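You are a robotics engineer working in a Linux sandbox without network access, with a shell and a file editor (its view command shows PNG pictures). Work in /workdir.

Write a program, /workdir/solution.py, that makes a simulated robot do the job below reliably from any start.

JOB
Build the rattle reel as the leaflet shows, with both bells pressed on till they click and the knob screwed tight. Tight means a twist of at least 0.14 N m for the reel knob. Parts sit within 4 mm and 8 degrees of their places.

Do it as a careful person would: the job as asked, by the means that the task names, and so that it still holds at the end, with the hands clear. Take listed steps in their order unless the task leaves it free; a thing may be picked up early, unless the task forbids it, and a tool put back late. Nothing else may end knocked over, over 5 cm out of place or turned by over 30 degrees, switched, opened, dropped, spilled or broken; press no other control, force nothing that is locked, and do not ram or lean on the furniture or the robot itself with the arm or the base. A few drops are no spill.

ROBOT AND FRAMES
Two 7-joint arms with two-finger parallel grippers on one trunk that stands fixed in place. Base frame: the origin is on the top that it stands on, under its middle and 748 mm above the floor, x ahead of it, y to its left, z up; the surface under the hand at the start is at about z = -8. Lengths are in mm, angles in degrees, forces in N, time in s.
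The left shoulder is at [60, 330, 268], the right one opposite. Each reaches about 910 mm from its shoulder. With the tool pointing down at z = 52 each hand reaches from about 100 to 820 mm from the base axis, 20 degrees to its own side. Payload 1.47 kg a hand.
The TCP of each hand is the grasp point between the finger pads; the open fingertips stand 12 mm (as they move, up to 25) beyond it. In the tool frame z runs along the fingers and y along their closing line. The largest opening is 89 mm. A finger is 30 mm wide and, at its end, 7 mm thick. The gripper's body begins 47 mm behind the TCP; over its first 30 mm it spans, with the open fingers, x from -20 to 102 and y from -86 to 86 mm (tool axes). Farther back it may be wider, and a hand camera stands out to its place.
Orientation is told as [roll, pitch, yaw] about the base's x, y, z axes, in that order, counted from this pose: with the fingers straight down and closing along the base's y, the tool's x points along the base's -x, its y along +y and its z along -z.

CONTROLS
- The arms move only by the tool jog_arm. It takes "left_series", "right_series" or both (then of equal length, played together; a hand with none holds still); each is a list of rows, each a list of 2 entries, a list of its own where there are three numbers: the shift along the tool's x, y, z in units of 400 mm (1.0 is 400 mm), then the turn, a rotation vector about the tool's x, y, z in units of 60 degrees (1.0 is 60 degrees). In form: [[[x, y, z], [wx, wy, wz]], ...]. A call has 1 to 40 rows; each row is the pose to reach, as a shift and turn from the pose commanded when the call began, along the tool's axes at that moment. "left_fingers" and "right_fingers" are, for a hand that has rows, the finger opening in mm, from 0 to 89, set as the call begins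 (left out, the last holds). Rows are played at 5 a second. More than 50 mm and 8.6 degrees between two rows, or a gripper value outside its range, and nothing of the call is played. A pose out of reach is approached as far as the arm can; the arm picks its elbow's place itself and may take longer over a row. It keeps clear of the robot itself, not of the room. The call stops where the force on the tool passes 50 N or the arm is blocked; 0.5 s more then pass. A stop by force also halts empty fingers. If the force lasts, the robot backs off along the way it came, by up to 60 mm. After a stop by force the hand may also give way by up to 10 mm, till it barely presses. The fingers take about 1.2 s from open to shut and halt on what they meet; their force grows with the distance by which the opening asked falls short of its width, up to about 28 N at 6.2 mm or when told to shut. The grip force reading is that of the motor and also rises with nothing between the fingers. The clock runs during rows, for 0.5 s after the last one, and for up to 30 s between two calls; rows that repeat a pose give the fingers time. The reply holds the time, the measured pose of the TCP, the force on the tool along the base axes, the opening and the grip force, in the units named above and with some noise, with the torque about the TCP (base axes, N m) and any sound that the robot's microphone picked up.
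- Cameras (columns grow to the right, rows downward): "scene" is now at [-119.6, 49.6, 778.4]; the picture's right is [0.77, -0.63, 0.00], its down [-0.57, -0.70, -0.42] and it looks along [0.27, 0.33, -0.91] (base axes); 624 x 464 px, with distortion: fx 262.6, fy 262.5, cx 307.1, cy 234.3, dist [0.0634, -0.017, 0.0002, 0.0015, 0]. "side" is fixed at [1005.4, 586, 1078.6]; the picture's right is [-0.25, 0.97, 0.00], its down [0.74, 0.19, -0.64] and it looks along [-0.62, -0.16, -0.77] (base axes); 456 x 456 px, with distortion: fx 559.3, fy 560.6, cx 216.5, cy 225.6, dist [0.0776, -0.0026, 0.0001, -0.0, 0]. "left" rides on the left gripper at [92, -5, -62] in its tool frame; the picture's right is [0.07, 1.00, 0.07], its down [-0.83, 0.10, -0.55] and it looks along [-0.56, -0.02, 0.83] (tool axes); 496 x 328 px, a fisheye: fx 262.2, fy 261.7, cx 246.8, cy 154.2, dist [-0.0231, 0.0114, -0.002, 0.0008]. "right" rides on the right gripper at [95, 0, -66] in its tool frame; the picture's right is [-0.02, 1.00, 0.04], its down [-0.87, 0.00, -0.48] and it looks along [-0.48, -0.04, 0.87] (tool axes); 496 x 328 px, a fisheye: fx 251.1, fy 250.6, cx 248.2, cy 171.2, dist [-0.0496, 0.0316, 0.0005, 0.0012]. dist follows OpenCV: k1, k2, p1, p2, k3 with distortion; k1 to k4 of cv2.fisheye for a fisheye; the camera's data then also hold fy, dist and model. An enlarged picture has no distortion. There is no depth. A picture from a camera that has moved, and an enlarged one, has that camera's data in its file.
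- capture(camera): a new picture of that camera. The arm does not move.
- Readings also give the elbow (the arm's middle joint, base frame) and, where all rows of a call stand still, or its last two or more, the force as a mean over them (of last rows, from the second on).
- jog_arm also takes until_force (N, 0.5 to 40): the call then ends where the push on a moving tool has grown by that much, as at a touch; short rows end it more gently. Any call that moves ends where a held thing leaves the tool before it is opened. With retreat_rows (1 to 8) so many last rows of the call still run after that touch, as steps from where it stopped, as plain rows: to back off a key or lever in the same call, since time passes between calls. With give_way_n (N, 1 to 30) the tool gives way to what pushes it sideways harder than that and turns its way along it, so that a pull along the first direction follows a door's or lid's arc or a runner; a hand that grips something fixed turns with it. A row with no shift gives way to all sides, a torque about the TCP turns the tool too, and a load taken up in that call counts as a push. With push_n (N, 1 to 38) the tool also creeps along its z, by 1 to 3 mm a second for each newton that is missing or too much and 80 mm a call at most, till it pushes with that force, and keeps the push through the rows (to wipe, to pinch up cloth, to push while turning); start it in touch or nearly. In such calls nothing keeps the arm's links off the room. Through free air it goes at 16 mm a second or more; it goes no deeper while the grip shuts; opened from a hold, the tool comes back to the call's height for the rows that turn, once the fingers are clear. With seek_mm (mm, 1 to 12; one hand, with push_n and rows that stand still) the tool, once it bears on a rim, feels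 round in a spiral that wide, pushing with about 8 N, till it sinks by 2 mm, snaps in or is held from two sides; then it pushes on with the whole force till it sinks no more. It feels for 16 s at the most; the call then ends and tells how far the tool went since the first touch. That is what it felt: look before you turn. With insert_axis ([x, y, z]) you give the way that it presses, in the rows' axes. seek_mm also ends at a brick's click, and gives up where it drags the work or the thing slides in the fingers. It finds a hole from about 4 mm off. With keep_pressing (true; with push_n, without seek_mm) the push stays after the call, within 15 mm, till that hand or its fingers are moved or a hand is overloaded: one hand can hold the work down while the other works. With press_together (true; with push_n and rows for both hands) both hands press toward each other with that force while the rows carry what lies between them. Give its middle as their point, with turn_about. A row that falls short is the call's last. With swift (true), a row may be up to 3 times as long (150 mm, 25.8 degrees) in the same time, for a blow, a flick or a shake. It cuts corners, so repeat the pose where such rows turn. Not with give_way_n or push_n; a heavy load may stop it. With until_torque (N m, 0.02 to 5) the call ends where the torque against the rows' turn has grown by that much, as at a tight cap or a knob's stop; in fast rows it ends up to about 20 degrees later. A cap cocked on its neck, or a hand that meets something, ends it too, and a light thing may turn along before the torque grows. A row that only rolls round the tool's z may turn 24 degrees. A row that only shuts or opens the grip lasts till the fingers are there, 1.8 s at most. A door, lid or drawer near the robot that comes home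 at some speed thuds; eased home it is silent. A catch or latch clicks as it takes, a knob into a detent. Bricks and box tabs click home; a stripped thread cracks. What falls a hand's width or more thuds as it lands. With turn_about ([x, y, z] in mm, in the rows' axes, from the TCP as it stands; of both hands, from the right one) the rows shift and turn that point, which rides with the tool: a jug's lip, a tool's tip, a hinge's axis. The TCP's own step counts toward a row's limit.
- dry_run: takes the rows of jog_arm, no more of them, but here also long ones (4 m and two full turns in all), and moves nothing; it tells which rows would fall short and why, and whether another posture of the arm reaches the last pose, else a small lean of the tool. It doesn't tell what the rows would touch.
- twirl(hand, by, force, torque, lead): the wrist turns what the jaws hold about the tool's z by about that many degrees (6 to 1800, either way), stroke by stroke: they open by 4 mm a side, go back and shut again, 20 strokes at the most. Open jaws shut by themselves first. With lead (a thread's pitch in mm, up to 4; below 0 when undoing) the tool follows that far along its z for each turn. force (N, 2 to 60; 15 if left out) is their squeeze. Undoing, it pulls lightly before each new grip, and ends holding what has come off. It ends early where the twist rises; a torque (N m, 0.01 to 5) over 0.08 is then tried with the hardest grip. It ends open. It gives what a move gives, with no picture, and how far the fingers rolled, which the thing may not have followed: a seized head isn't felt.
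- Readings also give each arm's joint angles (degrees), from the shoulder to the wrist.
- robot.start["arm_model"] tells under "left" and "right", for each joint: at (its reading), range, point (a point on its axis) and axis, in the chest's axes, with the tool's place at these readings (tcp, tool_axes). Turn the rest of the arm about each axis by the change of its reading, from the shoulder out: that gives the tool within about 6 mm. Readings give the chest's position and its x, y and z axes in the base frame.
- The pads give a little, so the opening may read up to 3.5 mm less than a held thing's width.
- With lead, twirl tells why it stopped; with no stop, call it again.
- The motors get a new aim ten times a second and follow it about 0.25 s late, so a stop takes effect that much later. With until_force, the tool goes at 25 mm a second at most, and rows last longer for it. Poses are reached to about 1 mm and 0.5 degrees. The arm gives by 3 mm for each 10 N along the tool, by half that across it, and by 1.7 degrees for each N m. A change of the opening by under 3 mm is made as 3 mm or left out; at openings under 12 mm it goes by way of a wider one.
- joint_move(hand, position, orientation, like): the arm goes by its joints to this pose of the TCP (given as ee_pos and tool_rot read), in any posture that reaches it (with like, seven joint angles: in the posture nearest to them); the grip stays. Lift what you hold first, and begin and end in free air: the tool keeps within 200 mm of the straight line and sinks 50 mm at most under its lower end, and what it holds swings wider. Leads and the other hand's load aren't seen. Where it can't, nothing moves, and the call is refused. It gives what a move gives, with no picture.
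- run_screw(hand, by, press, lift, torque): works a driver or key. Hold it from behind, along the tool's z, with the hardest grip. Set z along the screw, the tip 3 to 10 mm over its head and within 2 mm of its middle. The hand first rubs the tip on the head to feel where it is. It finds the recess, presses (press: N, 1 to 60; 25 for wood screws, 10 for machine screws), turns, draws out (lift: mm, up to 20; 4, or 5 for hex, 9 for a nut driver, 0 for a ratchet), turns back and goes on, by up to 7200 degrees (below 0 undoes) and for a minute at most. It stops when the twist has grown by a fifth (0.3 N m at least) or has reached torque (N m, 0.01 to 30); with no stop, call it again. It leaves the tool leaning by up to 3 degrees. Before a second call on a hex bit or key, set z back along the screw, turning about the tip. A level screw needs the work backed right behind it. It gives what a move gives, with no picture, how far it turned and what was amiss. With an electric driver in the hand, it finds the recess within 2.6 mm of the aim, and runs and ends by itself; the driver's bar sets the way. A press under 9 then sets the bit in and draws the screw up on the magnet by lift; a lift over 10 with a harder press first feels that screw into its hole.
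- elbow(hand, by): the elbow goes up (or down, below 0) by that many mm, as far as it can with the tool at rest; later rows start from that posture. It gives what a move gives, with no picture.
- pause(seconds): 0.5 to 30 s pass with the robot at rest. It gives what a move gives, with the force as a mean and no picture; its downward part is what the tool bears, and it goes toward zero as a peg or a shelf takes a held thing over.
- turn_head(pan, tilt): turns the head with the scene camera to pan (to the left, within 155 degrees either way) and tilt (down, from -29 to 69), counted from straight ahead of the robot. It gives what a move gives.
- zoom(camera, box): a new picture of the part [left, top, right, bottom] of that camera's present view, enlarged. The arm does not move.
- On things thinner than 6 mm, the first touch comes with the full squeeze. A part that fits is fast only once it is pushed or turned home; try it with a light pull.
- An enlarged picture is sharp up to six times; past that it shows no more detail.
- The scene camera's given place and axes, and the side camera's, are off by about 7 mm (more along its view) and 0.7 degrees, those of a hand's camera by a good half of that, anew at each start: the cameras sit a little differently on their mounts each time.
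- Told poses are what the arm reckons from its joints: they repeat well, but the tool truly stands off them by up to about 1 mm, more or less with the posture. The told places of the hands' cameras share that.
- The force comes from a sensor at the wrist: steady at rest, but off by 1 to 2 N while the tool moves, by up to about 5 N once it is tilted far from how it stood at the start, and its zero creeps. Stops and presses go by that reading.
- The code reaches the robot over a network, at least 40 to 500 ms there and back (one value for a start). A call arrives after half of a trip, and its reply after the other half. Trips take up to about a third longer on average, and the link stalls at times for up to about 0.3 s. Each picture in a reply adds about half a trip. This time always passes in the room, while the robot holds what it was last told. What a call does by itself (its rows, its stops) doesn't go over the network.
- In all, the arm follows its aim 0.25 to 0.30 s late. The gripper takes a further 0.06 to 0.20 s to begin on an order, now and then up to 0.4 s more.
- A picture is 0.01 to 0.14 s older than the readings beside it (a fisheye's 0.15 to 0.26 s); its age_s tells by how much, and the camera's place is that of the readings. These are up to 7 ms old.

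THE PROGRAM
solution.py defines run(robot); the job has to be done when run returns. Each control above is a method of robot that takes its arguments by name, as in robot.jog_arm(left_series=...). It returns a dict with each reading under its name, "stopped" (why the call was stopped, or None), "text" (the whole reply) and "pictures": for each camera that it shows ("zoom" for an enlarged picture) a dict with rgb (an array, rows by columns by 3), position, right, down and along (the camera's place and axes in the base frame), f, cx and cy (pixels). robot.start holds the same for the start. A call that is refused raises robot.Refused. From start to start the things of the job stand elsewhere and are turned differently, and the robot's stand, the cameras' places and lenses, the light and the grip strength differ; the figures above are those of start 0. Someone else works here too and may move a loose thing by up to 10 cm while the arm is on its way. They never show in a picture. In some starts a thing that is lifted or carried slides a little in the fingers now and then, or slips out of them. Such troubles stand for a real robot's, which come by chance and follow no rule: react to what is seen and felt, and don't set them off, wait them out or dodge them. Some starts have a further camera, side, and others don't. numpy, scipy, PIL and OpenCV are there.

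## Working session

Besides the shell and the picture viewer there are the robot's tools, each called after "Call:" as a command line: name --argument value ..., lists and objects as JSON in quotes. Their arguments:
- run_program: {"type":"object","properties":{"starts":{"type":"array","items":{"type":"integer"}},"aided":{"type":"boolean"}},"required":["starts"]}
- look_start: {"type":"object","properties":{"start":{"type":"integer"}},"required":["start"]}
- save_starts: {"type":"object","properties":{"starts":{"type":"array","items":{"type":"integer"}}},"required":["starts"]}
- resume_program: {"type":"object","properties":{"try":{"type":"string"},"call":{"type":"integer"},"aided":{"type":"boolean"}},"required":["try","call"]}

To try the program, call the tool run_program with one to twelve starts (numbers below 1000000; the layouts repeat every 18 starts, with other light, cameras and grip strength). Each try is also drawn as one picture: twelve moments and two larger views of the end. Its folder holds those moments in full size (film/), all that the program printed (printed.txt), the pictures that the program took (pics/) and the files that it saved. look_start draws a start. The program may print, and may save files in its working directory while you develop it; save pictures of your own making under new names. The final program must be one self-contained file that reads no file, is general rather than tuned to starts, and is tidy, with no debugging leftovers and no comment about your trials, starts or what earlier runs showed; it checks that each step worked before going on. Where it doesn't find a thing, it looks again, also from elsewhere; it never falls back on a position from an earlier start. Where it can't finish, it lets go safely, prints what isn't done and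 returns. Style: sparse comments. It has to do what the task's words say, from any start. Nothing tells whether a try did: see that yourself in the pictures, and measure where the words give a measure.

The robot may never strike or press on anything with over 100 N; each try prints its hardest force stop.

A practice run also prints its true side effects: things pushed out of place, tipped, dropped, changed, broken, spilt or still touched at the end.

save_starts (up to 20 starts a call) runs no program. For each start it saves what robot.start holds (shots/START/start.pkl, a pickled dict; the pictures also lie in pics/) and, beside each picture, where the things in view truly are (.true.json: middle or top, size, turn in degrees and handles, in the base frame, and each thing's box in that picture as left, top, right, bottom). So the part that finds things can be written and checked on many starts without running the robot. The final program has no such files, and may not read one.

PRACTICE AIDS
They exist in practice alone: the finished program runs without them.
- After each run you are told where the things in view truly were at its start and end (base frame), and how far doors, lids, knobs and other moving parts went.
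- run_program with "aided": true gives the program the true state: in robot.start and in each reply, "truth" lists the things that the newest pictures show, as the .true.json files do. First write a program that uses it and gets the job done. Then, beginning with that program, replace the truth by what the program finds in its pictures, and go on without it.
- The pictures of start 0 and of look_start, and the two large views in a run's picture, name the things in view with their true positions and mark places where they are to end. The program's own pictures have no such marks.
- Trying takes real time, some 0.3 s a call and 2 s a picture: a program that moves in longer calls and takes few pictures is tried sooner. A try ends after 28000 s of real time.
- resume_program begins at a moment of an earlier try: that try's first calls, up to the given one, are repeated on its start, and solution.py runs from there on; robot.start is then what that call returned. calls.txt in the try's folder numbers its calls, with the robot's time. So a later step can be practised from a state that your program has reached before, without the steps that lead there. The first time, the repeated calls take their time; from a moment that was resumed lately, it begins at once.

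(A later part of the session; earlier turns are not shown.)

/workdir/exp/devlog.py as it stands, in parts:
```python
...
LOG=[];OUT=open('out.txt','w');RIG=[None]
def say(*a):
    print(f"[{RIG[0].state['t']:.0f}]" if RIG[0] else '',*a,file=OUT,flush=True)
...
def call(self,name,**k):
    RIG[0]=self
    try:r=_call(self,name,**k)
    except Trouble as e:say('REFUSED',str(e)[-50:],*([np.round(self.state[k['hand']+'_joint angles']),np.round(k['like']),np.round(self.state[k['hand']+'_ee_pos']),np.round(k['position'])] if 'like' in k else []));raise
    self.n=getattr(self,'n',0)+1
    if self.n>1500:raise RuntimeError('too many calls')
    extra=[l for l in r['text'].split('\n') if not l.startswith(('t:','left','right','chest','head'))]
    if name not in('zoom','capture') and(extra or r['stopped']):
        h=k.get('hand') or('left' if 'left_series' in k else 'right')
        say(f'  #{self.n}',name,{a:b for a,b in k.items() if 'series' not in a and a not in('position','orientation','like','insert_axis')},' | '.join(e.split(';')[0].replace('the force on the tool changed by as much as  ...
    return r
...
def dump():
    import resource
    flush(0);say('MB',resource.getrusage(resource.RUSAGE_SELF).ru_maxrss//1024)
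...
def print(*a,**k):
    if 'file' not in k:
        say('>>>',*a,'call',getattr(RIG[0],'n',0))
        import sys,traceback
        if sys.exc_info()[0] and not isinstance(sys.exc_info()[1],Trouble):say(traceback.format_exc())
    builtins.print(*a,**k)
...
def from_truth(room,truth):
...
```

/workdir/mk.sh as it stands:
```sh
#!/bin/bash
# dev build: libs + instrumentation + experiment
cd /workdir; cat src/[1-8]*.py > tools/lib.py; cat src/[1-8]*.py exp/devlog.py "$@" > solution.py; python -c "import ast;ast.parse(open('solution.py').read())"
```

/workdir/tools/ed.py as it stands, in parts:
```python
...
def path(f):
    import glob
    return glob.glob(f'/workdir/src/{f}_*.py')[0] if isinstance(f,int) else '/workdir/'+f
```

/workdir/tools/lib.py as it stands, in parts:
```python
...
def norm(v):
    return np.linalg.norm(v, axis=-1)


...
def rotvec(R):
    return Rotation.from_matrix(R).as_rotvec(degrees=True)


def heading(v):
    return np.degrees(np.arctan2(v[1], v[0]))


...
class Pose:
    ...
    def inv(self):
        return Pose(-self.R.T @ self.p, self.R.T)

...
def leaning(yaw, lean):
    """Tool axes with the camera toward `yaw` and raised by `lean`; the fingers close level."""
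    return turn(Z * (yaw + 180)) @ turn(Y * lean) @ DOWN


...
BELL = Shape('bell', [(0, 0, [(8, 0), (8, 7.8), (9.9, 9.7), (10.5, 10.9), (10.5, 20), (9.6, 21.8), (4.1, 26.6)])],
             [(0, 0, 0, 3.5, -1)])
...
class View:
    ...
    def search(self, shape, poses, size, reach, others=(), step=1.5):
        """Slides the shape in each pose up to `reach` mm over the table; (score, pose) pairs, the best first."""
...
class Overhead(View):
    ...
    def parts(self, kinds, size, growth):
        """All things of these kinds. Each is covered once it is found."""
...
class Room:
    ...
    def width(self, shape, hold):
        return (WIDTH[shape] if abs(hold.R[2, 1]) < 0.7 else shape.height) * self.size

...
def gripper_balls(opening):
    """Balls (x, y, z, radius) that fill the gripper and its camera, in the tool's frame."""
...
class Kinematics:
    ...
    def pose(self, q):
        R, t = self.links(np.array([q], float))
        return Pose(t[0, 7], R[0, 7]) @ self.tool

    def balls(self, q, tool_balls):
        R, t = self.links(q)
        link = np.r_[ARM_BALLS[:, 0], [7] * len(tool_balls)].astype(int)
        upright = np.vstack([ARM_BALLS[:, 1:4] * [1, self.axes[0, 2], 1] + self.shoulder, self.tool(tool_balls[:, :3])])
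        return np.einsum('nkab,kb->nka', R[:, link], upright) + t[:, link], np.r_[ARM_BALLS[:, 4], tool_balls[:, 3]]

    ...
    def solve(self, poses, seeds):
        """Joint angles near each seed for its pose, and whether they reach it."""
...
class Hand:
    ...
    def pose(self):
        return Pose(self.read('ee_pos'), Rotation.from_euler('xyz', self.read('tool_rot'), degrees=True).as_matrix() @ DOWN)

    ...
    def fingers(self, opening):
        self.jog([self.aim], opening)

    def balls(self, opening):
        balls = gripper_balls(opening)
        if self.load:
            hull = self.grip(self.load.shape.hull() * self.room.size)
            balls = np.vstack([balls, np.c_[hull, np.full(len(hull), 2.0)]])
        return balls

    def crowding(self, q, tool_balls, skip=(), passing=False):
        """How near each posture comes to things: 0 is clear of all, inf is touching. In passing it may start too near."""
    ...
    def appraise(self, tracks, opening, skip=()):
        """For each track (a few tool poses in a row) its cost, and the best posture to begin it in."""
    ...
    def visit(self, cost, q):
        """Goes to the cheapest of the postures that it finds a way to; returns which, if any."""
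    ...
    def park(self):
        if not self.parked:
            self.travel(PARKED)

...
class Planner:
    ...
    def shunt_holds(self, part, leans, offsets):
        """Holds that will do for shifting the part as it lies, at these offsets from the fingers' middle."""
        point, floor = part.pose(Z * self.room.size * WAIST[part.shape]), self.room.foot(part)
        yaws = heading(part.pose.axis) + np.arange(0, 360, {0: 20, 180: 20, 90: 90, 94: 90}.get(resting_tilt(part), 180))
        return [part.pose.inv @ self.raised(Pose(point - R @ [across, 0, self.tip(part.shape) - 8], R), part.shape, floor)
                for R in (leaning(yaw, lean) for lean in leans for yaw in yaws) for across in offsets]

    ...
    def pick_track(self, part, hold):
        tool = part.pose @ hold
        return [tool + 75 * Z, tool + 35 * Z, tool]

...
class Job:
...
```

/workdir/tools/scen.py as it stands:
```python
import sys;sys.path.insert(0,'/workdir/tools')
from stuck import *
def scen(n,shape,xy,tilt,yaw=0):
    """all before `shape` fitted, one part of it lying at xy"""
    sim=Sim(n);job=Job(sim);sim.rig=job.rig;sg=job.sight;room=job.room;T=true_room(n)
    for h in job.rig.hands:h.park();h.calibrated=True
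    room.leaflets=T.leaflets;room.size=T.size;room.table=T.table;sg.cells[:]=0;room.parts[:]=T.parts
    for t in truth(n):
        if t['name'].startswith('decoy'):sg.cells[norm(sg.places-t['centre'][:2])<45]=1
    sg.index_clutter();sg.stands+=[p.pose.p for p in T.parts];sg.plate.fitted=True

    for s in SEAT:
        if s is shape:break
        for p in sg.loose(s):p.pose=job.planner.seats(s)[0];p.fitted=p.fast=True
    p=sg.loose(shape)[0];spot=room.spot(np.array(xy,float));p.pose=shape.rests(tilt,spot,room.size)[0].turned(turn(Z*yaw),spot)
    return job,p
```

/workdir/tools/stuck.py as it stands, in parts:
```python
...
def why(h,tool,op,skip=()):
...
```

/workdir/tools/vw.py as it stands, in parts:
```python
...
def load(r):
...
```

```bash
cd /workdir; grep -v "load v\|reel v\|seated" runs/033_start148/out.txt | cut -c1-250 | sed -n 5,62p
```

```text
[94]   #36 jog_arm {} stops so far: 1, the hardest at 50 N [246.2, -28.1, 148.1] F [0.1, 0.2, 2.3] T [-0.02, 0.03, 0.01]
[96]   #37 jog_arm {} stops so far: 1, the hardest at 50 N [246.1, -28.2, 148.1] F [0.2, 0.1, 2.6] T [0.01, 0.03, 0.0]
[97]   #38 jog_arm {} stops so far: 1, the hardest at 50 N [246.1, -28.2, 148.0] F [-0.7, -1.4, 5.2] T [-0.04, 0.05, 0.0]
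[99]   #39 jog_arm {} stops so far: 1, the hardest at 50 N [246.0, -28.3, 186.2] F [-0.2, 0.2, -0.6] T [-0.03, -0.04, -0.02]
[101]   #40 jog_arm {'right_fingers': 50.0} stops so far: 1, the hardest at 50 N [246.0, -28.4, 185.9] F [0.0, 0.2, -0.6] T [-0.03, -0.01, -0.02]
[101] feel [246.29 -28.2  124.17] 123.74136013499785
[101] adjust [246.26 -28.06  -1.14] 0.9896
[101] calib right [-5.16  1.81  1.37] [ 0.17 -0.38  0.29] size 0.9896 table -1.14 [246.3 -28.1  -1.1] yaw 90.7 tilt 0.0 scene err [-16.41  10.1    3.86]  ERR[ 0.3 -0.1  0.3] y-0 t0
[102]   #41 joint_move {'hand': 'right'} stops so far: 1, the hardest at 50 N [223.0, -34.5, 333.8] F [-0.1, 0.3, -0.1] T [-0.04, -0.02, -0.03]
[102] scan v 13 pegg[153. 196.]t0 0.72; cove[334. 330.]t0 0.66; knob[ 71. -71.]t0 0.80; rung[ 230. -218.]t0 0.72; rung[ 345. -203.]t0 0.75; rung[ 330. -122.]t0 0.71; bell[ 197. -297.]t138 0.60; rung[336. -77.]t0 0.70; bell[ 145. -199.]t138 0.71; spac
[121]   #44 joint_move {'hand': 'right'} stops so far: 1, the hardest at 50 N [43.1, 89.8, 142.0] F [0.1, 0.2, 0.1] T [-0.03, 0.0, 0.0]
[121] inspect v 16 spacer [ 4.6 83.6 -1.1] yaw 0.0 tilt 0.0 moved [ 1.9 -0.2] sp0.86  ERR[ 0.6  0.6 -0.2] y0 t0
[126]   #46 joint_move {'hand': 'right'} stops so far: 1, the hardest at 50 N [29.3, 81.4, 334.8] F [0.0, -0.5, 0.1] T [0.06, -0.01, -0.04]
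[126] scan v 17 cove[332. 328.]t0 0.65; spac[ 5. 84.]t0 1.00; pegg[153. 196.]t0 0.72; knob[ 71. -71.]t0 0.80; rung[ 230. -218.]t0 0.72; rung[ 345. -203.]t0 0.75; rung[ 330. -122.]t0 0.71; bell[ 197. -297.]t138 0.60; rung[336. -77.]t0 0.70; bell[ 145.
[126] PICK spacer lay right cost 10.8 lean -25 [ 56.  28.  47. 110. -19.  77.  13.] call 48
[135]   #49 joint_move {'hand': 'right'} stops so far: 1, the hardest at 50 N [29.0, 81.3, 394.3] F [0.3, 0.2, 0.0] T [-0.04, 0.02, 0.0]
[138]   #50 joint_move {'hand': 'right'} stops so far: 1, the hardest at 50 N [3.3, 91.1, 103.9] F [0.2, 0.4, 0.0] T [-0.05, 0.03, -0.02]
[140]   #51 jog_arm {'right_fingers': 34.72914643176068} stops so far: 1, the hardest at 50 N [3.4, 91.1, 103.9] F [0.2, 0.2, 0.0] T [-0.03, 0.04, -0.02]
[140] inspect v 20 spacer [ 4.9 82.8 -1.1] yaw 0.0 tilt 0.0 moved [ 0.3 -0.8] sp0.85  ERR[ 0.9 -0.2 -0.2] y0 t0
[142]   #53 jog_arm {} stops so far: 1, the hardest at 50 N [3.3, 89.9, 104.0] F [0.3, 0.3, 0.0] T [-0.04, 0.05, -0.04]
[146]   #54 jog_arm {'until_force': 5} stops so far: 1, the hardest at 50 N [3.9, 89.2, 30.0] F [0.0, 0.2, 0.0] T [-0.03, -0.01, -0.02]
[148]   #55 jog_arm {} stops so far: 1, the hardest at 50 N [4.2, 89.2, 29.2] F [0.2, 0.3, 0.2] T [-0.03, 0.03, -0.03]
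[149]   #56 jog_arm {} stops so far: 1, the hardest at 50 N [2.8, 90.0, 28.2] F [0.1, 0.3, 0.1] T [-0.04, 0.01, -0.02]
[150]   #57 jog_arm {} stops so far: 1, the hardest at 50 N [4.0, 90.1, 29.1] F [0.0, 0.2, 0.0] T [-0.03, -0.01, -0.02]
[152]   #58 jog_arm {} stops so far: 1, the hardest at 50 N [3.9, 90.3, 27.9] F [0.0, 0.0, -0.1] T [-0.01, 0.0, -0.03]
[153]   #59 jog_arm {'right_fingers': 0.0} stops so far: 1, the hardest at 50 N [3.9, 90.3, 27.9] F [0.1, 0.1, -0.2] T [-0.03, 0.0, -0.02]
[153] >>> Setback: the spacer is not in the fingers call 59
[155]   #60 jog_arm {'right_fingers': 10.0} stops so far: 1, the hardest at 50 N [3.9, 90.3, 27.9] F [0.0, 0.2, -0.1] T [-0.04, 0.0, -0.03]
[157]   #61 jog_arm {} stops so far: 1, the hardest at 50 N [3.1, 90.1, 103.4] F [0.3, 0.2, -0.4] T [-0.06, 0.05, -0.05]
[157] seek spacer [ 5.3 82.9 -1.1] yaw 0.0 tilt 0.0
[158]   #62 joint_move {'hand': 'right'} stops so far: 1, the hardest at 50 N [2.8, 89.8, 233.3] F [0.3, 0.1, -0.4] T [-0.04, 0.03, -0.04]
[162]   #63 joint_move {'hand': 'right'} stops so far: 1, the hardest at 50 N [19.9, 102.4, 333.6] F [0.3, 0.5, -0.8] T [-0.1, 0.05, -0.01]
[162] POSTURE [  90.    2.   -3.   97.   15.   95. -134.] [  76.    2.   12.   97.   14.   95. -133.]
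[162] scan v 21 rung[ 331. -124.]t0 0.69; rung[ 345. -205.]t0 0.69; knob[ 71. -72.]t0 0.78; rung[ 230. -219.]t0 0.77; spac[ -4. 155.]t0 0.72; rung[336. -78.]t0 0.58; bell[ 193. -308.]t94 0.65; bell[ 137. -191.]t138 0.72; cove[332. 328.]t0 0.65; pegg[
[162] sought [(array([ -4., 155.,   6.]), 0, 0.72)] TRUE [([-4.0, 155.0, 6.0], 0)]
[162] PICK spacer fit right cost 3.3 lean 38 [  85.   18.   -3.  120.   47.   59. -129.] call 65
[172]   #66 joint_move {'hand': 'right'} stops so far: 1, the hardest at 50 N [2.0, 154.7, 104.3] F [1.2, 0.5, -0.5] T [-0.05, 0.16, 0.0]
[174]   #67 jog_arm {'right_fingers': 34.72914643176068} stops so far: 1, the hardest at 50 N [1.3, 154.3, 104.3] F [0.4, -0.1, -0.2] T [0.01, 0.06, -0.02]
[174] inspect v 24 spacer [ -4.2 155.2  -1.1] yaw 0.1 tilt 0.0 moved [0.1 0.7] sp0.83  ERR[-0.2  0.2 -0.2] y0 t0
[176]   #69 jog_arm {} stops so far: 1, the hardest at 50 N [1.1, 155.4, 104.2] F [0.4, 0.1, -0.1] T [-0.02, 0.05, 0.0]
[181]   #70 jog_arm {'until_force': 5} stops so far: 1, the hardest at 50 N [1.7, 155.4, 31.7] F [0.3, -0.1, -0.4] T [0.0, 0.05, -0.01]
[182]   #71 jog_arm {} stops so far: 1, the hardest at 50 N [1.8, 155.2, 30.1] F [0.2, -0.1, -0.3] T [0.0, 0.04, -0.01]
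[184]   #72 jog_arm {'right_fingers': 0.0} stops so far: 1, the hardest at 50 N [1.8, 155.2, 30.1] F [0.1, -0.2, -0.1] T [0.02, 0.03, -0.02]
[186]   #74 jog_arm {} stops so far: 1, the hardest at 50 N [1.4, 154.8, 104.8] F [0.3, 0.2, -0.1] T [-0.03, 0.05, 0.0]
[188]   #75 joint_move {'hand': 'right'} stops so far: 1, the hardest at 50 N [285.9, -67.7, 240.4] F [0.3, 0.0, -0.2] T [0.01, 0.04, 0.01]
[189]   #76 joint_move {'hand': 'right'} stops so far: 1, the hardest at 50 N [285.9, -67.5, 180.2] F [0.0, -0.1, -0.1] T [0.01, 0.0, 0.0]
[192]   #79 jog_arm {} stops so far: 1, the hardest at 50 N [251.2, -31.6, 165.4] F [0.2, 0.0, -0.3] T [0.02, 0.04, 0.0]
[194]   #80 jog_arm {} stops so far: 1, the hardest at 50 N [251.0, -31.6, 165.3] F [0.3, 0.0, -0.2] T [0.02, 0.04, 0.0]
[195]   #81 jog_arm {'until_force': 5} stops so far: 1, the hardest at 50 N [250.3, -31.7, 160.3] F [0.2, 0.2, 0.0] T [-0.03, 0.02, 0.02]
[196]   #82 jog_arm {} stops so far: 1, the hardest at 50 N [250.4, -31.7, 159.4] F [0.2, -0.1, -0.1] T [0.01, 0.03, 0.0]
[198]   #83 jog_arm {} stops so far: 1, the hardest at 50 N [250.6, -32.8, 158.5] F [0.2, -0.1, 0.0] T [0.0, 0.03, 0.01]
[199]   #84 jog_arm {} stops so far: 1, the hardest at 50 N [250.5, -31.5, 158.4] F [0.3, -0.2, -0.1] T [0.02, 0.03, -0.01]
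[200]   #85 jog_arm {} stops so far: 1, the hardest at 50 N [250.4, -31.6, 158.4] F [0.2, -0.3, -0.1] T [0.03, 0.03, -0.01]
[203]   #86 jog_arm {'until_force': 6} stops so far: 1, the hardest at 50 N [250.4, -32.3, 150.7] F [0.3, 0.1, 0.1] T [-0.02, 0.02, 0.02]
[209]   #87 jog_arm {'until_force': 6} stops so far: 1, the hardest at 50 N [250.7, -32.3, 62.1] F [0.4, 0.1, 0.0] T [-0.02, 0.05, 0.04]
[212]   #88 jog_arm {'until_force': 6} stops so far: 1, the hardest at 50 N [250.7, -32.4, 48.2] F [0.2, 0.2, -0.5] T [0.01, 0.05, 0.02]
[212] slide True [ 0.29 -0.32 -0.21] F [ 0.2  0.2 -0.5] call 88 [  39.    6.    0.  148.   57.   47. -144.]
[213]   #89 jog_arm {'right_fingers': 33.72914643176068} stops so far: 1, the hardest at 50 N [250.7, -32.4, 48.2] F [0.2, 0.2, -0.5] T [0.0, 0.05, 0.02]
```

```bash
cd /workdir && sed -i "s/('t:','left','right','chest','head')/('t:','left','right','chest','head','stops so far')/" exp/devlog.py; grep -v "load v\|reel v\|seated" runs/033_start148/out.txt | grep -v "} stops so far: 1, the hardest at 50 N \[" | sed 's/stops so far: 1, the hardest at 50 N//' > /tmp/o.txt; head -3 /tmp/o.txt | cut -c1-400; sed -n 20,60p /tmp/o.txt | cut -c1-220
```

```text
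[12] scan v 0 wall[263. -38.]t0 0.76; pegg[167. 186.]t0 0.77; cove[348. 321.]t0 0.77; rung[ 349. -133.]t0 0.77; rung[ 365. -215.]t0 0.74; rung[ 248. -230.]t0 0.75; rung[354. -87.]t0 0.74; knob[ 87. -82.]t0 0.72; spac[19. 74.]t0 0.73; bell[ 208. -315.]t138 0.65; bell[ 155. -203.]t0 0.78
[74] adjust [246.25 -28.11  -0.71] 0.9895
[92]   #34 jog_arm {'until_force': 3} stopped in row 16 (right hand): touch [247.0, -28.3, 148.3] F [0.1, 0.1, 0.3] T [0.0, 0.01, -0.01]
[212] slide True [ 0.29 -0.32 -0.21] F [ 0.2  0.2 -0.5] call 88 [  39.    6.    0.  148.   57.   47. -144.]
[221] PICK pegged disc fit right cost 3.2 lean 38 [  67.   25.   -2.  107.   43.   64. -126.] call 93
[226] inspect v 29 pegged disc [152.3 195.9  -1.1] yaw 91.1 tilt 0.0 moved [-0.4 -0.4] pe0.70  ERR[ 0.3 -0.1 -0.3] y0 t0
[261]   #112 jog_arm {'until_force': 6}  | stopped in row 11 (right hand): touch [254.3, -30.1, 76.1] F [0.0, 0.1, 0.8] T [0.0, 0.02, 0.02]
[278]   #113 jog_arm {'push_n': 8, 'seek_mm': 3} the right tool went since the first touch: [3.0, -2.6, -1.4] |  [257.3, -32.8, 74.7] F [0.2, -0.4, 6.3] T [0.02, 0.12, 0.02]
[278] slide True [ 3.   -2.55  1.84] F [ 0.2 -0.4  6.3] call 113 [  33.   11.    5.  135.   35.   63. -147.]
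[292] inspect v 34 bell [ 144.7 -208.9   10.6] yaw -71.4 tilt 94.0 moved [ 3.8 -5.7] be0.79  ERR[-0.5  0.6  0.7] y180 t94
[296] inspect v 35 bell [ 193.5 -294.6   10.6] yaw 91.1 tilt 94.0 moved [0.9 0.7] be0.75  ERR[-0.2  0.2  0.7] y-180 t94
[296] PICK bell lay right cost 13.8 lean -30 [ 78. -28.   3. 165. -13.  70. -21.] call 122
[306] inspect v 36 bell [ 144.7 -209.1   10.6] yaw -71.4 tilt 94.0 moved [-0.  -0.3] be0.72  ERR[-0.5  0.3  0.7] y180 t94
[337]   #140 jog_arm {'until_force': 4}  | stopped in row 10 (right hand): touch [138.1, 148.0, 24.8] F [0.3, -0.3, 0.5] T [-0.01, 0.03, -0.07]
[341] PICK bell fit right cost 3.7 lean 0 [ 83.   9.   0. 127.  -0.  44. -32.] call 142
[347] inspect v 39 bell [120.5 132.6  -1.1] yaw -140.0 tilt 0.0 moved [-0.  -0.5] be0.68  ERR[ 0.5 -0.4  0. ] y0 t0
[380] slide True [0.02 0.74 1.09] F [0.1 0.1 0. ] call 164 [ 52.  -6.   0. 152.   1.  34. -88.]
[403]   #177 jog_arm {'until_force': 4}  | stopped in row 9 (right hand): touch [276.7, -51.2, 91.2] F [0.5, -0.3, 0.6] T [0.02, 0.03, 0.0]
[410]   #183 jog_arm {} heard: snap |  [279.5, -48.8, 89.1] F [0.9, -2.1, 18.8] T [0.0, 0.09, 0.02]
[413] press True [279.1 -49.2  89.7] F [ 1.3 -1.1  2.7] T [ 0.02 -0.02  0.  ] call 184
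[439] POSTURE [ -43.    2.   23.   84.    6.  106. -128.] [ -56.    2.   37.   84.    5.  106. -128.]
[464] adjust [250.86 -29.89  -1.15] 0.9896
[464] calib left [-0.6  -0.67  4.67] [ 0.09  0.38 -0.23] size 0.9896 table -1.14 [250.9 -29.9  -1.2] yaw 97.0 tilt 0.1 scene err [-16.41  10.1    3.86]  ERR[0.8 0.1 0.3] y-0 t0
[464] PICK bell lay left cost 20.7 lean -25 [110.  35. -36. 106.  52.  28. 132.] call 204
[478] inspect v 52 bell [ 194.5 -295.    10.6] yaw 91.3 tilt 94.0 moved [ 1.  -0.3] be0.78  ERR[ 0.8 -0.1  0.7] y-180 t94
[484] >>> Setback: the hand stopped short of the bell call 209
[486] PICK bell lay left cost 21.0 lean 28 [109.  34. -34. 107.  57.  24. -53.] call 210
[501] inspect v 53 bell [ 193.8 -295.4   10.6] yaw 91.7 tilt 94.0 moved [-0.6 -0.4] be0.71  ERR[ 0.2 -0.5  0.7] y-179 t94
[507] >>> Setback: the hand stopped short of the bell call 216
[509] PICK bell lay left cost 24.2 lean 0 [ 78.  43.  -0.  75.  -0.  61. -10.] call 217
[509] >>> Setback: no free way for the arm call 217
[509] PICK bell lay left cost 24.7 lean -25 [110.  35. -36. 105.  52.  28. 133.] call 217
[534] inspect v 54 bell [ 194.6 -295.    10.6] yaw 91.2 tilt 94.0 moved [0.7 0.4] be0.79  ERR[ 0.9 -0.1  0.7] y-180 t94
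[540] >>> Setback: the hand stopped short of the bell call 223
[542] PICK bell lay left cost 25.0 lean 28 [109.  34. -34. 107.  57.  24. -53.] call 224
[558] inspect v 55 bell [ 194.2 -295.5   10.6] yaw 91.3 tilt 94.0 moved [-0.5 -0.5] be0.72  ERR[ 0.5 -0.6  0.7] y-180 t94
[564] >>> Setback: the hand stopped short of the bell call 230
[566] PICK bell lay right cost 26.3 lean -25 [ 70. -61. -31. 177. -40.  87. -21.] call 231
[590] inspect v 56 bell [ 193.6 -294.6   10.6] yaw 90.3 tilt 94.0 moved [-0.8  0.9] be0.75  ERR[-0.4  0.3  0.7] y179 t94
[597] >>> Setback: the hand stopped short of the bell call 240
[599] PICK bell lay right cost 27.1 lean -25 [ 67. -59. -28. 177. -38.  85. -22.] call 241
[609] inspect v 57 bell [ 193.5 -294.7   10.6] yaw 90.3 tilt 94.0 moved [-0.  -0.1] be0.76  ERR[-0.4  0.1  0.7] y179 t94
[616] >>> Setback: the hand stopped short of the bell call 246
[618] PICK bell lay left cost 29.2 lean -25 [110.  35. -36. 105.  52.  28. 131.] call 247
```

```bash
cd /workdir && grep "#35 \|#20[5-9] \|#21[0-6] \|#23[6-9] \|#24[0-6] " runs/033_start148/out.txt | cut -c1-260; sed -n 33,37p runs/033_start148/calls.txt; grep -c "stops so far" runs/0[123]*/out.txt | grep -v ":0"
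```

```text
[93]   #35 jog_arm {} stops so far: 1, the hardest at 50 N | stopped in row 2 (right hand): the force on the tool passed its limit at 50 N (the readings are from after the stop) [245.9, -28.4, 148.1] F [-0.4, -0.4, 1.5] T [-0.06, 0.06, 0.0]
[476]   #205 joint_move {'hand': 'left'} stops so far: 1, the hardest at 50 N [193.8, -301.3, 103.9] F [-0.3, 0.0, -0.1] T [-0.01, -0.03, 0.02]
[478]   #206 jog_arm {'left_fingers': 29.78123365642209} stops so far: 1, the hardest at 50 N [193.9, -301.0, 103.7] F [-0.1, -0.1, 0.0] T [0.0, 0.0, 0.01]
[480]   #208 jog_arm {} stops so far: 1, the hardest at 50 N [195.0, -300.7, 103.6] F [-0.1, 0.3, 0.0] T [-0.04, -0.01, 0.01]
[484]   #209 jog_arm {'until_force': 5} stops so far: 1, the hardest at 50 N [194.9, -300.4, 51.8] F [-0.2, -0.2, 0.4] T [0.04, 0.0, 0.02]
[486]   #210 jog_arm {} stops so far: 1, the hardest at 50 N [194.8, -300.5, 103.6] F [-0.4, 0.0, -0.1] T [-0.01, -0.04, 0.02]
[495]   #211 joint_move {'hand': 'left'} stops so far: 1, the hardest at 50 N [194.1, -300.4, 163.2] F [-0.6, -0.2, -0.2] T [-0.01, -0.06, 0.03]
[500]   #212 joint_move {'hand': 'left'} stops so far: 1, the hardest at 50 N [194.2, -300.5, 104.2] F [-0.5, 0.0, 0.2] T [0.0, -0.05, 0.04]
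[501]   #213 jog_arm {'left_fingers': 29.78123365642209} stops so far: 1, the hardest at 50 N [194.5, -300.4, 104.0] F [-0.2, 0.2, 0.2] T [-0.02, -0.01, 0.01]
[504]   #215 jog_arm {} stops so far: 1, the hardest at 50 N [194.5, -300.5, 104.0] F [-0.6, 0.0, -0.1] T [-0.02, -0.06, 0.04]
[507]   #216 jog_arm {'until_force': 5} stops so far: 1, the hardest at 50 N [194.8, -300.6, 50.3] F [-0.2, -0.1, 0.1] T [0.01, -0.01, 0.03]
[588]   #236 joint_move {'hand': 'right'} stops so far: 1, the hardest at 50 N [194.9, -301.8, 103.2] F [0.1, 0.6, -0.1] T [-0.09, -0.01, -0.01]
[590]   #237 jog_arm {'right_fingers': 29.78123365642209} stops so far: 1, the hardest at 50 N [194.9, -301.7, 103.0] F [0.3, 0.3, 0.2] T [-0.03, 0.04, -0.02]
[594]   #239 jog_arm {} stops so far: 1, the hardest at 50 N [192.9, -301.0, 104.3] F [0.5, 0.0, -0.3] T [-0.04, 0.06, -0.03]
[597]   #240 jog_arm {'until_force': 5} stops so far: 1, the hardest at 50 N [192.7, -300.7, 50.1] F [0.3, -0.1, -0.1] T [0.01, 0.04, -0.01]
[599]   #241 jog_arm {} stops so far: 1, the hardest at 50 N [192.2, -300.9, 103.1] F [0.4, 0.0, -0.1] T [-0.01, 0.04, -0.03]
[608]   #242 joint_move {'hand': 'right'} stops so far: 1, the hardest at 50 N [193.5, -300.5, 104.0] F [0.0, -0.1, -0.2] T [0.01, 0.01, -0.01]
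[609]   #243 jog_arm {'right_fingers': 29.78123365642209} stops so far: 1, the hardest at 50 N [193.5, -300.6, 104.0] F [0.1, -0.1, -0.3] T [-0.01, 0.01, -0.01]
[612]   #245 jog_arm {} stops so far: 1, the hardest at 50 N [193.8, -301.2, 103.8] F [0.1, 0.1, -0.2] T [-0.02, 0.02, -0.02]
[616]   #246 jog_arm {'until_force': 5} stops so far: 1, the hardest at 50 N [193.3, -301.2, 49.5] F [0.0, -0.3, 0.1] T [0.05, 0.0, -0.01]
33 87.6 s jog_arm
34 91.7 s jog_arm
35 93.2 s jog_arm
36 94.4 s jog_arm
37 95.7 s jog_arm
runs/033_start148/out.txt:258
```

```bash
cd /workdir && for d in runs/*_start4 runs/*_start22 runs/*_start40 runs/*_start112; do [ -f $d/out.txt ] && { echo $d; grep -A2 "PICK bell lay" $d/out.txt | cut -c1-150 | head -12; }; done 2>/dev/null | head -50; grep "Setback: the hand stopped" -B1 runs/033_start148/out.txt | grep "#" | sed 's/stops so far: 1, the hardest at 50 N//' | cut -c1-120; grep "PICK bell" runs/033_start148/out.txt | tail -22 | cut -c1-120
```

```text
runs/009_start4
runs/015_start22
[190] PICK bell lay right cost 15.8 lean -36 [ 80. -21.   3. 161. -15.  73. -18.] call 103
[199] inspect v 32 bell [ 145.8 -208.8   10.1] yaw -71.2 tilt 94.0 moved [0.7 0.4] 0.60 0.31 0.60 0.25  ERR[0.5 0.7 0.2] y180 t94
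[207] load v 33 bell shift [ 0.9  0.1 -0.8] turn [0.  6.4 0.2] 0.69 20.0 prior  ERR[ 0.3  0.4 -0.5] y169 t94 now  ERR[ 0.3  0.4 -0.5] y169 t94
--
[293] PICK bell lay right cost 20.8 lean -25 [  6. -35.  -0. 168.   2.  71.   4.] call 172
[309] inspect v 45 bell [ 194.3 -295.7   10.1] yaw 91.1 tilt 94.0 moved [-0.2 -0.7] 0.69 0.31 0.69 0.66  ERR[ 0.5 -0.9  0.2] y-180 t94
[316] load v 46 bell shift [-0.5  0.8  0.4] turn [-0.1 -0.1  0.6] 0.75 26.4 prior  ERR[ 0.4 -0.2 -0.4] y179 t94 now  ERR[ 0.4 -0.2 -0.4] y179 t94
--
[329] PICK bell lay right cost 10.8 lean -42 [57. 35. -2. 93. 35. 81. 40.] call 187
[334] inspect v 48 bell [208.6 164.8  10.1] yaw 175.9 tilt 94.0 moved [2.7 7.8] 0.63 0.61 0.24 0.17  ERR[ 0.8 -0.2  0.2] y94 t94
[344] load v 49 bell shift [-1.6  0.3  1.8] turn [0.  0.8 0.5] 0.75 20.0 prior  ERR[ 0.4 -0.4 -0.6] y94 t94 now  ERR[ 0.4 -0.4 -0.6] y94 t94
runs/016_start40
[204] PICK bell lay right cost 14.9 lean -30 [ 79. -27.   3. 165. -13.  70. -20.] call 105
[213] inspect v 32 bell [ 144.6 -208.6   10.9] yaw -71.1 tilt 94.0 moved [0.2 0.8] be0.73  ERR[-0.6  0.8  1. ] y180 t94
[225] load v 33 bell shift [ 0.5 -0.1  0.2] turn [0. 8. 0.] 0.62 19.6 prior  ERR[ 0.9  0.1 -1.6] y175 t93 now  ERR[ 0.9  0.1 -1.6] y175 t93
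--
[313] PICK bell lay right cost 19.6 lean -25 [  6. -35.  -0. 168.   2.  72.   4.] call 174
[327] inspect v 42 bell [ 194.4 -295.    10.9] yaw 91.1 tilt 94.0 moved [1.  0.3] be0.73  ERR[ 0.7 -0.1  1. ] y-180 t94
[335] load v 43 bell shift [0.1 0.2 0.7] turn [-0.  -8.   0.1] 0.77 26.8 prior  ERR[ 0.2 -0.8 -1.2] y178 t94 now  ERR[ 0.2 -0.8 -1.2] y178 t94
--
[350] PICK bell lay right cost 11.0 lean -42 [57. 34. -2. 95. 35. 80. 40.] call 191
[356] inspect v 45 bell [202.8 154.2  10.9] yaw 177.7 tilt 94.0 moved [1.8 3.1] be0.81  ERR[-0.1  0.7  1. ] y101 t94
[365] load v 46 bell shift [-2.6 -0.4  3.2] turn [-0.1 -8.1 -0.8] 0.70 20.0 prior  ERR[-0.8 -0.5 -0.6] y100 t94 now  ERR[-0.8 -0.5 -0.6] y100 t94
runs/022_start112
[451] PICK bell lay right cost 14.6 lean -30 [ 78. -28.   3. 165. -14.  70. -21.] call 156
[462] inspect v 50 bell [ 145.1 -208.4   10.4] yaw -71.3 tilt 94.0 moved [-1.   0.3] be0.77  ERR[-0.1  1.   0.4] y180 t94
[478] load v 51 bell shift [ 0.6  0.1 -0.6] turn [-0.   7.4 -0.3] 0.70 20.3 prior  ERR[ 0.6  0.3 -0.9] y177 t94 now  ERR[ 0.6  0.3 -0.9] y177 t94
--
[500] PICK bell lay right cost 16.1 lean 28 [ 44.  35.  34. 109. -43.  17.  23.] call 177
[537] inspect v 56 bell [192.5 300.3  21. ] yaw -96.2 tilt 138.0 moved [-0.4  0.1] be0.82  ERR[0.5 0.1 0.2] y-157 t138
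[544] >>> Setback: the fingers met something at the bell call 183
[546] PICK bell lay right cost 16.4 lean -25 [  43.   36.   37.  107.  -41.   23. -159.] call 184
[584] dismiss v 57 bell [192.5 300.3  21. ] yaw -96.2 tilt 138.0 be0.80  ERR[0.5 0.1 0.2] y-157 t138
[584] seek bell [192.5 300.3  21. ] yaw -96.2 tilt 138.0
--
[600] PICK bell lay right cost 18.4 lean -25 [  6. -34.  -0. 168.   2.  71.   4.] call 193
[484]   #209 jog_arm {'until_force': 5}  [194.9, -300.4, 51.8] F [-0.2, -0.2, 0.4] T [0.04, 0.0, 0.02]
[507]   #216 jog_arm {'until_force': 5}  [194.8, -300.6, 50.3] F [-0.2, -0.1, 0.1] T [0.01, -0.01, 0.03]
[540]   #223 jog_arm {'until_force': 5}  [194.7, -301.6, 51.2] F [-0.6, 0.2, 0.0] T [-0.05, -0.06, 0.05]
[564]   #230 jog_arm {'until_force': 5}  [194.6, -300.9, 47.6] F [-0.3, 0.1, 0.0] T [-0.01, -0.02, 0.03]
[597]   #240 jog_arm {'until_force': 5}  [192.7, -300.7, 50.1] F [0.3, -0.1, -0.1] T [0.01, 0.04, -0.01]
[616]   #246 jog_arm {'until_force': 5}  [193.3, -301.2, 49.5] F [0.0, -0.3, 0.1] T [0.05, 0.0, -0.01]
[648]   #256 jog_arm {'until_force': 5}  [194.6, -300.2, 50.5] F [-0.2, 0.2, 0.0] T [-0.03, -0.02, 0.03]
[701]   #269 jog_arm {'until_force': 5}  [193.5, -299.7, 51.0] F [-0.4, -0.1, 0.3] T [0.03, -0.03, 0.04]
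[734]   #276 jog_arm {'until_force': 5}  [193.9, -300.9, 51.1] F [-0.4, 0.2, -0.1] T [-0.04, -0.02, 0.03]
[778]   #289 jog_arm {'until_force': 5}  [194.3, -301.1, 51.8] F [-0.4, 0.1, 0.1] T [-0.03, -0.03, 0.04]
[810]   #299 jog_arm {'until_force': 5}  [193.6, -300.5, 49.4] F [0.1, -0.2, -0.2] T [0.03, 0.02, 0.0]
[829]   #305 jog_arm {'until_force': 5}  [193.0, -300.6, 49.8] F [0.2, -0.4, 0.2] T [0.07, 0.03, -0.01]
[863]   #315 jog_arm {'until_force': 5}  [194.8, -301.2, 51.0] F [-0.4, 0.2, 0.0] T [-0.03, -0.04, 0.03]
[917]   #328 jog_arm {'until_force': 5}  [192.7, -300.4, 51.3] F [-0.1, 0.1, 0.1] T [0.0, 0.02, 0.01]
[950]   #335 jog_arm {'until_force': 5}  [194.6, -300.9, 50.3] F [-0.1, 0.1, 0.1] T [-0.01, 0.01, 0.02]
[509] PICK bell lay left cost 24.2 lean 0 [ 78.  43.  -0.  75.  -0.  61. -10.] call 217
[509] PICK bell lay left cost 24.7 lean -25 [110.  35. -36. 105.  52.  28. 133.] call 217
[542] PICK bell lay left cost 25.0 lean 28 [109.  34. -34. 107.  57.  24. -53.] call 224
[566] PICK bell lay right cost 26.3 lean -25 [ 70. -61. -31. 177. -40.  87. -21.] call 231
[599] PICK bell lay right cost 27.1 lean -25 [ 67. -59. -28. 177. -38.  85. -22.] call 241
[618] PICK bell lay left cost 29.2 lean -25 [110.  35. -36. 105.  52.  28. 131.] call 247
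[650] PICK bell lay left cost 28.1 lean 0 [ 78.  43.  -0.  76.  -0.  61. -10.] call 257
[650] PICK bell lay left cost 29.0 lean 0 [ 78.  43.  -0.  76.  -0.  61. 170.] call 257
[673] PICK bell lay left cost 29.0 lean 28 [109.  34. -34. 107.  57.  24. -53.] call 260
[703] PICK bell lay left cost 32.2 lean 0 [ 78.  43.  -0.  75.  -0.  61. -11.] call 270
[703] PICK bell lay left cost 32.6 lean -25 [110.  35. -36. 105.  52.  28. 132.] call 270
[736] PICK bell lay left cost 33.0 lean 0 [ 78.  43.  -0.  76.  -0.  61. 169.] call 277
[750] PICK bell lay left cost 33.0 lean 28 [109.  34. -34. 107.  57.  24. -53.] call 280
[779] PICK bell lay right cost 34.6 lean -25 [ 70. -62. -32. 177. -40.  88. -20.] call 290
[812] PICK bell lay right cost 35.2 lean -25 [ 68. -60. -29. 177. -39.  86. -21.] call 300
[831] PICK bell lay left cost 37.3 lean -25 [110.  35. -36. 106.  52.  28. 132.] call 306
[865] PICK bell lay left cost 36.2 lean 0 [ 78.  43.  -0.  76.  -0.  61. -11.] call 316
[865] PICK bell lay left cost 36.9 lean 0 [ 78.  43.  -0.  76.  -0.  61. 169.] call 316
[889] PICK bell lay left cost 37.0 lean 28 [109.  34. -34. 107.  57.  24. -53.] call 319
[919] PICK bell lay left cost 40.3 lean 0 [ 78.  43.  -0.  75.  -0.  61. -10.] call 329
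[919] PICK bell lay left cost 40.7 lean -25 [110.  35. -36. 105.  52.  28. 132.] call 329
[952] PICK bell lay left cost 40.9 lean 0 [ 78.  43.  -0.  76.  -0.  61. 169.] call 336
```

```bash
cd /workdir && for f in runs/0[123]*/out.txt; do grep -m2 "adjust" $f | tr -d '[]' | awk '{z[NR]=$5} END{if(NR==2)printf "%.1f ", z[2]-z[1]}'; done; echo; cat > exp/keep.py <<'E'
def run(robot):
    import re
    job=Job(robot);rig=job.rig;from_truth(job.room,robot.start['truth']);room=job.room
    for h in rig.hands:h.park()
    first=True
    for h,name,spots in ((rig.hands[0],'foot',[(x,-300) for x in range(150,235,10)]),(rig.hands[0],'footy',[(90,y) for y in range(-250,-165,10)]),(rig.hands[1],'mast',[(x,0) for x in range(80,190,12)]),(rig.hands[1],'masty',[(30,-y) for y in range(70,160,10)])):
        start=np.r_[spots[-1],130.]
        c,q=h.appraise([[Pose(start,leaning(y,0))] for y in(45,225)],30)
        i=h.visit(c,q)
        if i is None:say(name,'no');continue
        for op in(30,89):
            h.fingers(op)
            for yaw in(0,45,90):
                res=[]
                for xy in spots:
                    zs=np.arange(100,9,-4.)
                    rows=[h.aim.inv@Pose(np.r_[xy,z],leaning(yaw+180*i,0)) for z in[130,*zs]]
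                    t=robot.dry_run(**{h.side+'_series':[[(r.p/400).tolist(),(rotvec(r.R)/60).tolist()] for r in rows]})['text']
                    res.append(t)
                LOG.append((name,op,yaw,spots,res))
    pickle.dump(LOG,open('keep.pkl','wb'))
E
./mk.sh exp/keep.py; cat > /tmp/t4.py <<'E'
import sys;sys.path.insert(0,'/workdir/tools')
from scen import *
job,p=scen(4,BELL,(194,-308),94,91);room=job.room
room.parts[:]=[q for q in room.parts if q.shape is not BELL or q is p]
print(p.pose.p,heading(p.pose.axis))
h=job.rig.hands[1]
for hold in job.planner.shunt_holds(p,(0,28,-25),[0]):
    w=room.width(BELL,hold)
    if w>22:print([why(h,t,w+9,[p]) for t in job.planner.pick_track(p,hold)])
(P,),r=h.arm.balls(np.array([[6,-35,0,168,2,71,4.]]),gripper_balls(35))
D=norm(P[19:,None]-P[None,:10])-r[19:,None]-r[:10];i,j=np.unravel_index(D.argmin(),D.shape);print(i+19,j,D.min())
E
python /tmp/t4.py
```

```text
0.3 0.2 -0.0 0.8 -0.6 -0.2 -0.2 0.2 -0.3 0.2 -1.0 0.6 0.9 -2.0 1.2 -0.2 -0.1 0.1 -0.3 -0.1 0.9 -0.2 0.5 -0.2 0.9 -0.7 0.0 0.5 -0.4 -0.1 0.0 1.0 -0.5 -0.4 -0.4 -0.4 -0.1 -0.8 -0.2 -0.1 0.8 
[ 194.23 -321.19   10.8 ] 91.0
[['IK', 'IK', 'IK'], ['IK', 'IK', 'IK'], ['IK', 'IK', 'IK']]
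[['IK', 'IK', 'IK'], ['IK', 'IK', 'IK'], ['IK', 'IK', 'IK']]
[['IK', '0.4+1.3', '1.5+2.4'], ['IK', '0.4+1.7', '0.4+2.8'], ['IK', '0.5+2.5', 'IK']]
[['IK', 'IK', 'IK'], ['IK', 'IK', 'IK'], ['IK', 'IK', 'IK']]
[['IK', 'IK', 'IK'], ['IK', 'IK', 'IK'], ['IK', 'IK', 'IK']]
[['0.0+0.1', '0.0+0.2', '0.0+0.2'], ['0.1+0.5', '0.1+0.5', '0.1+0.5'], ['0.1+0.7', '0.1+0.8', '0.2+0.8']]
27 1 72.78871910642209
```

Call:
run_program --starts '[148]' --aided true

```text
start 148: the program ran to its end; ended at 134 s after 248 calls; force stops 0; side effects: none; picture: runs/034_start148/film.png
truly, at the start (base frame, mm): reel wall plate middle [246.0, -28.0, 61.0], turned -89.0 degrees; axle spacer middle [4.0, 83.0, 6.0], turned -22.0 degrees; pegged disc middle [152.0, 196.0, 14.0], turned -89.0 degrees; reel rung middle [337.0, -77.0, 29.0], turned 70.0 degrees; reel rung middle [331.0, -122.0, 29.0], turned -54.0 degrees; reel rung middle [346.0, -204.0, 29.0], turned 151.0 degrees; reel rung middle [231.0, -218.0, 29.0], turned 143.0 degrees; cover disc middle [333.0, 330.0, 12.0], turned 67.0 degrees; sleigh bell middle [194.0, -308.0, 9.0], turned -89.0 degrees; sleigh bell middle [141.0, -197.0, 9.0], turned 109.0 degrees; reel knob middle [71.0, -72.0, 9.0], turned 163.0 degrees; reel leaflet middle [528.0, -23.0, 137.0], turned -86.0 degrees; decoy back middle [371.0, -522.0, 21.0], turned -84.0 degrees; decoy wing middle [277.0, -443.0, 11.0], turned -80.0 degrees; decoy leaflet middle [570.0, -701.0, 137.0], turned -86.0 degrees; decoy wing middle [178.0, -426.0, 11.0], turned -90.0 degrees
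truly, at the end (base frame, mm): reel wall plate middle [246.0, -28.0, 61.0], turned -89.0 degrees; axle spacer middle [4.0, 83.0, 6.0], turned -22.0 degrees; pegged disc middle [152.0, 196.0, 14.0], turned -89.0 degrees; reel rung middle [337.0, -77.0, 29.0], turned 70.0 degrees; reel rung middle [331.0, -122.0, 29.0], turned -54.0 degrees; reel rung middle [346.0, -204.0, 29.0], turned 151.0 degrees; reel rung middle [231.0, -218.0, 29.0], turned 143.0 degrees; cover disc middle [333.0, 330.0, 12.0], turned 67.0 degrees; sleigh bell middle [194.0, -308.0, 9.0], turned -89.0 degrees; sleigh bell middle [141.0, -197.0, 9.0], turned 109.0 degrees; reel knob middle [71.0, -72.0, 9.0], turned 163.0 degrees; decoy wing middle [178.0, -426.0, 11.0], turned -90.0 degrees; decoy wing middle [277.0, -443.0, 11.0], turned -80.0 degrees
```

```bash
cd /workdir; cat runs/034_start148/out.txt | cut -c1-200 | head -3; python - <<'E'
import pickle,re
L=pickle.load(open('runs/034_start148/keep.pkl','rb'))
print(L[2][4][3][:700]);print('--');print(L[0][4][-1][:400])
E
```

```text
left hand would fall short: row 1, 2, 3, 4, 5, 6, 7, 8, 9, 10, 11, 12, 13, 14, 15, 16, 17, 18, 19, 20, 21, 22, 23, 24 (row 1: the arm would meet the other arm; short by 6.0 mm and 6.0 degrees; no clear posture reaches the last pose from here; it does with the tool turned by [0.0, 30.0, 0.0] degrees about the base axes)
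--
every row is in reach
```

```bash
cd /workdir && python - <<'E'
import pickle,re
L=pickle.load(open('runs/034_start148/keep.pkl','rb'))
zs=[130]+list(range(100,9,-4))
why=set()
for name,op,yaw,spots,res in L:
    o=[]
    for xy,t in zip(spots,res):
        m=re.search(r'short: row ([\d, ]+)\(row \d+: ([^;]*)',t)
        if m:why.add(m[2])
        o.append(f"{xy[0] if name[-1]!='y' else xy[1]}:{zs[int(m[1].split(',')[0])-1] if m else'ok'}{m[2].split()[-1][:2] if m else''}")
    print(name,op,yaw,' '.join(o))
print(why)
E
```

```text
foot 30 0 150:130ar 160:130ar 170:130ar 180:130ar 190:ok 200:ok 210:ok 220:ok 230:ok
foot 30 45 150:130ar 160:130ar 170:130ar 180:130ar 190:ok 200:ok 210:ok 220:ok 230:ok
foot 30 90 150:130ar 160:130ar 170:130ar 180:130ar 190:100bo 200:48bo 210:ok 220:ok 230:ok
foot 89 0 150:130ar 160:130ar 170:130ar 180:130ar 190:ok 200:ok 210:ok 220:ok 230:ok
foot 89 45 150:130ar 160:130ar 170:130ar 180:130ar 190:ok 200:ok 210:ok 220:ok 230:ok
foot 89 90 150:130ar 160:130ar 170:130ar 180:130ar 190:130ar 200:130ar 210:100bo 220:32bo 230:ok
footy 30 0 -250:130ar -240:130ar -230:130ar -220:130ar -210:130ar -200:44bo -190:ok -180:ok -170:ok
footy 30 45 -250:130ar -240:130ar -230:130ar -220:130ar -210:130ar -200:ok -190:ok -180:ok -170:ok
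footy 30 90 -250:130ar -240:130ar -230:130ar -220:130ar -210:130ar -200:ok -190:ok -180:ok -170:ok
footy 89 0 -250:130ar -240:130ar -230:130ar -220:130ar -210:130ar -200:130ar -190:130ar -180:24bo -170:ok
footy 89 45 -250:130ar -240:130ar -230:130ar -220:130ar -210:130ar -200:ok -190:ok -180:ok -170:ok
footy 89 90 -250:130ar -240:130ar -230:130ar -220:130ar -210:130ar -200:ok -190:ok -180:ok -170:ok
mast 30 0 80:ok 92:ok 104:ok 116:ok 128:ok 140:ok 152:ok 164:ok 176:ok 188:ok
mast 30 45 80:68bo 92:ok 104:ok 116:ok 128:ok 140:ok 152:ok 164:ok 176:ok 188:ok
mast 30 90 80:72bo 92:48bo 104:ok 116:ok 128:ok 140:ok 152:ok 164:ok 176:ok 188:ok
mast 89 0 80:ok 92:ok 104:ok 116:ok 128:ok 140:ok 152:ok 164:ok 176:ok 188:ok
mast 89 45 80:56bo 92:56bo 104:ok 116:ok 128:ok 140:ok 152:ok 164:ok 176:ok 188:ok
mast 89 90 80:100bo 92:92bo 104:56bo 116:28bo 128:ok 140:ok 152:ok 164:ok 176:ok 188:ok
masty 30 0 -70:72bo -80:48bo -90:16bo -100:ok -110:ok -120:ok -130:ok -140:ok -150:ok
masty 30 45 -70:100bo -80:48bo -90:12bo -100:ok -110:ok -120:ok -130:ok -140:ok -150:ok
masty 30 90 -70:32bo -80:36bo -90:36bo -100:36bo -110:36bo -120:28bo -130:12bo -140:ok -150:ok
masty 89 0 -70:100bo -80:100bo -90:60bo -100:56bo -110:16bo -120:ok -130:ok -140:ok -150:ok
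masty 89 45 -70:130bo -80:130bo -90:60bo -100:56bo -110:ok -120:ok -130:ok -140:ok -150:ok
masty 89 90 -70:32bo -80:36bo -90:36bo -100:36bo -110:36bo -120:28bo -130:12bo -140:ok -150:ok
{'the arm would meet the other arm', "the arm would meet the robot's body"}
```

```bash
cd /workdir && cat > tools/keep.py <<'E'
import sys,re;sys.path.insert(0,'/workdir/tools')
from scen import *
job,p=scen(4,BELL,(194,-308),94,91);room=job.room;room.parts[:]=[];room.clutter=None;room.table=-30
L=pickle.load(open('/workdir/runs/034_start148/keep.pkl','rb'))
zs=[130]+list(range(100,9,-4))
for name,op,yaw,spots,res in L:
    h=job.rig.hands[name[0]=='m'];o=[]
    c,q=h.appraise([[Pose(np.r_[spots[-1],130.],leaning(y,0))] for y in(45,225)],30);i=c.argmin()
    for xy,t in zip(spots,res):
        m=re.search(r'short: row ([\d, ]+)\(row \d+: ([^;]*)',t)
        true=zs[int(m[1].split(',')[0])-1] if m else 0
        Q,ok=h.arm.solve([Pose(np.r_[xy,z],leaning(yaw+180*i,0)) for z in zs],[q[i]]*len(zs))
        bad=~np.isfinite(h.crowding(Q,gripper_balls(op)));mine=zs[bad.argmax()] if bad.any() else 0
        if true or mine:o.append(f"{xy[0] if name[-1]!='y' else xy[1]}:{true}/{mine}{'!!' if mine<true else ''}")
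    print(name,op,yaw,' '.join(x for x in o if '130/130' not in x))
E
python tools/keep.py; grep -n "def box_distance" -A4 src/10_geom.py
```

```text
foot 30 0 180:130/100!!
foot 30 45 
foot 30 90 190:100/0!! 200:48/0!!
foot 89 0 180:130/100!!
foot 89 45 
foot 89 90 210:100/0!! 220:32/0!!
footy 30 0 -200:44/0!!
footy 30 45 -210:130/0!!
footy 30 90 
footy 89 0 -180:24/0!!
footy 89 45 -210:130/0!!
footy 89 90 
mast 30 0 80:0/130 92:0/130 104:0/44 116:0/28 128:0/28
mast 30 45 80:68/130 92:0/130 104:0/92 116:0/68
mast 30 90 80:72/130 92:48/130 104:0/100 116:0/84 128:0/76 140:0/68
mast 89 0 80:0/72 92:0/60 104:0/44 116:0/28 128:0/28
mast 89 45 80:56/100 92:56/100 104:0/100 116:0/100
mast 89 90 80:100/130 92:92/130 104:56/100 116:28/100 128:0/100 140:0/76 152:0/60 164:0/44
masty 30 0 -70:72/130 -80:48/76 -90:16/68 -100:0/44 -110:0/36 -120:0/32
masty 30 45 -70:100/130 -80:48/130 -90:12/48 -100:0/40
masty 30 90 -70:32/100 -80:36/100 -90:36/100 -100:36/100 -110:36/100 -120:28/76 -130:12/32 -150:0/12
masty 89 0 -70:100/130 -80:100/100 -90:60/84 -100:56/84 -110:16/48 -120:0/36 -130:0/24
masty 89 45 -90:60/130 -100:56/84 -110:0/44
masty 89 90 -70:32/100 -80:36/100 -90:36/100 -100:36/100 -110:36/100 -120:28/76 -130:12/32 -150:0/12
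61:def box_distance(P, centre, half):
62-    d = abs(P - centre) - half
63-    return norm(np.maximum(d, 0)) + np.minimum(d.max(-1), 0)
64-
65-
```

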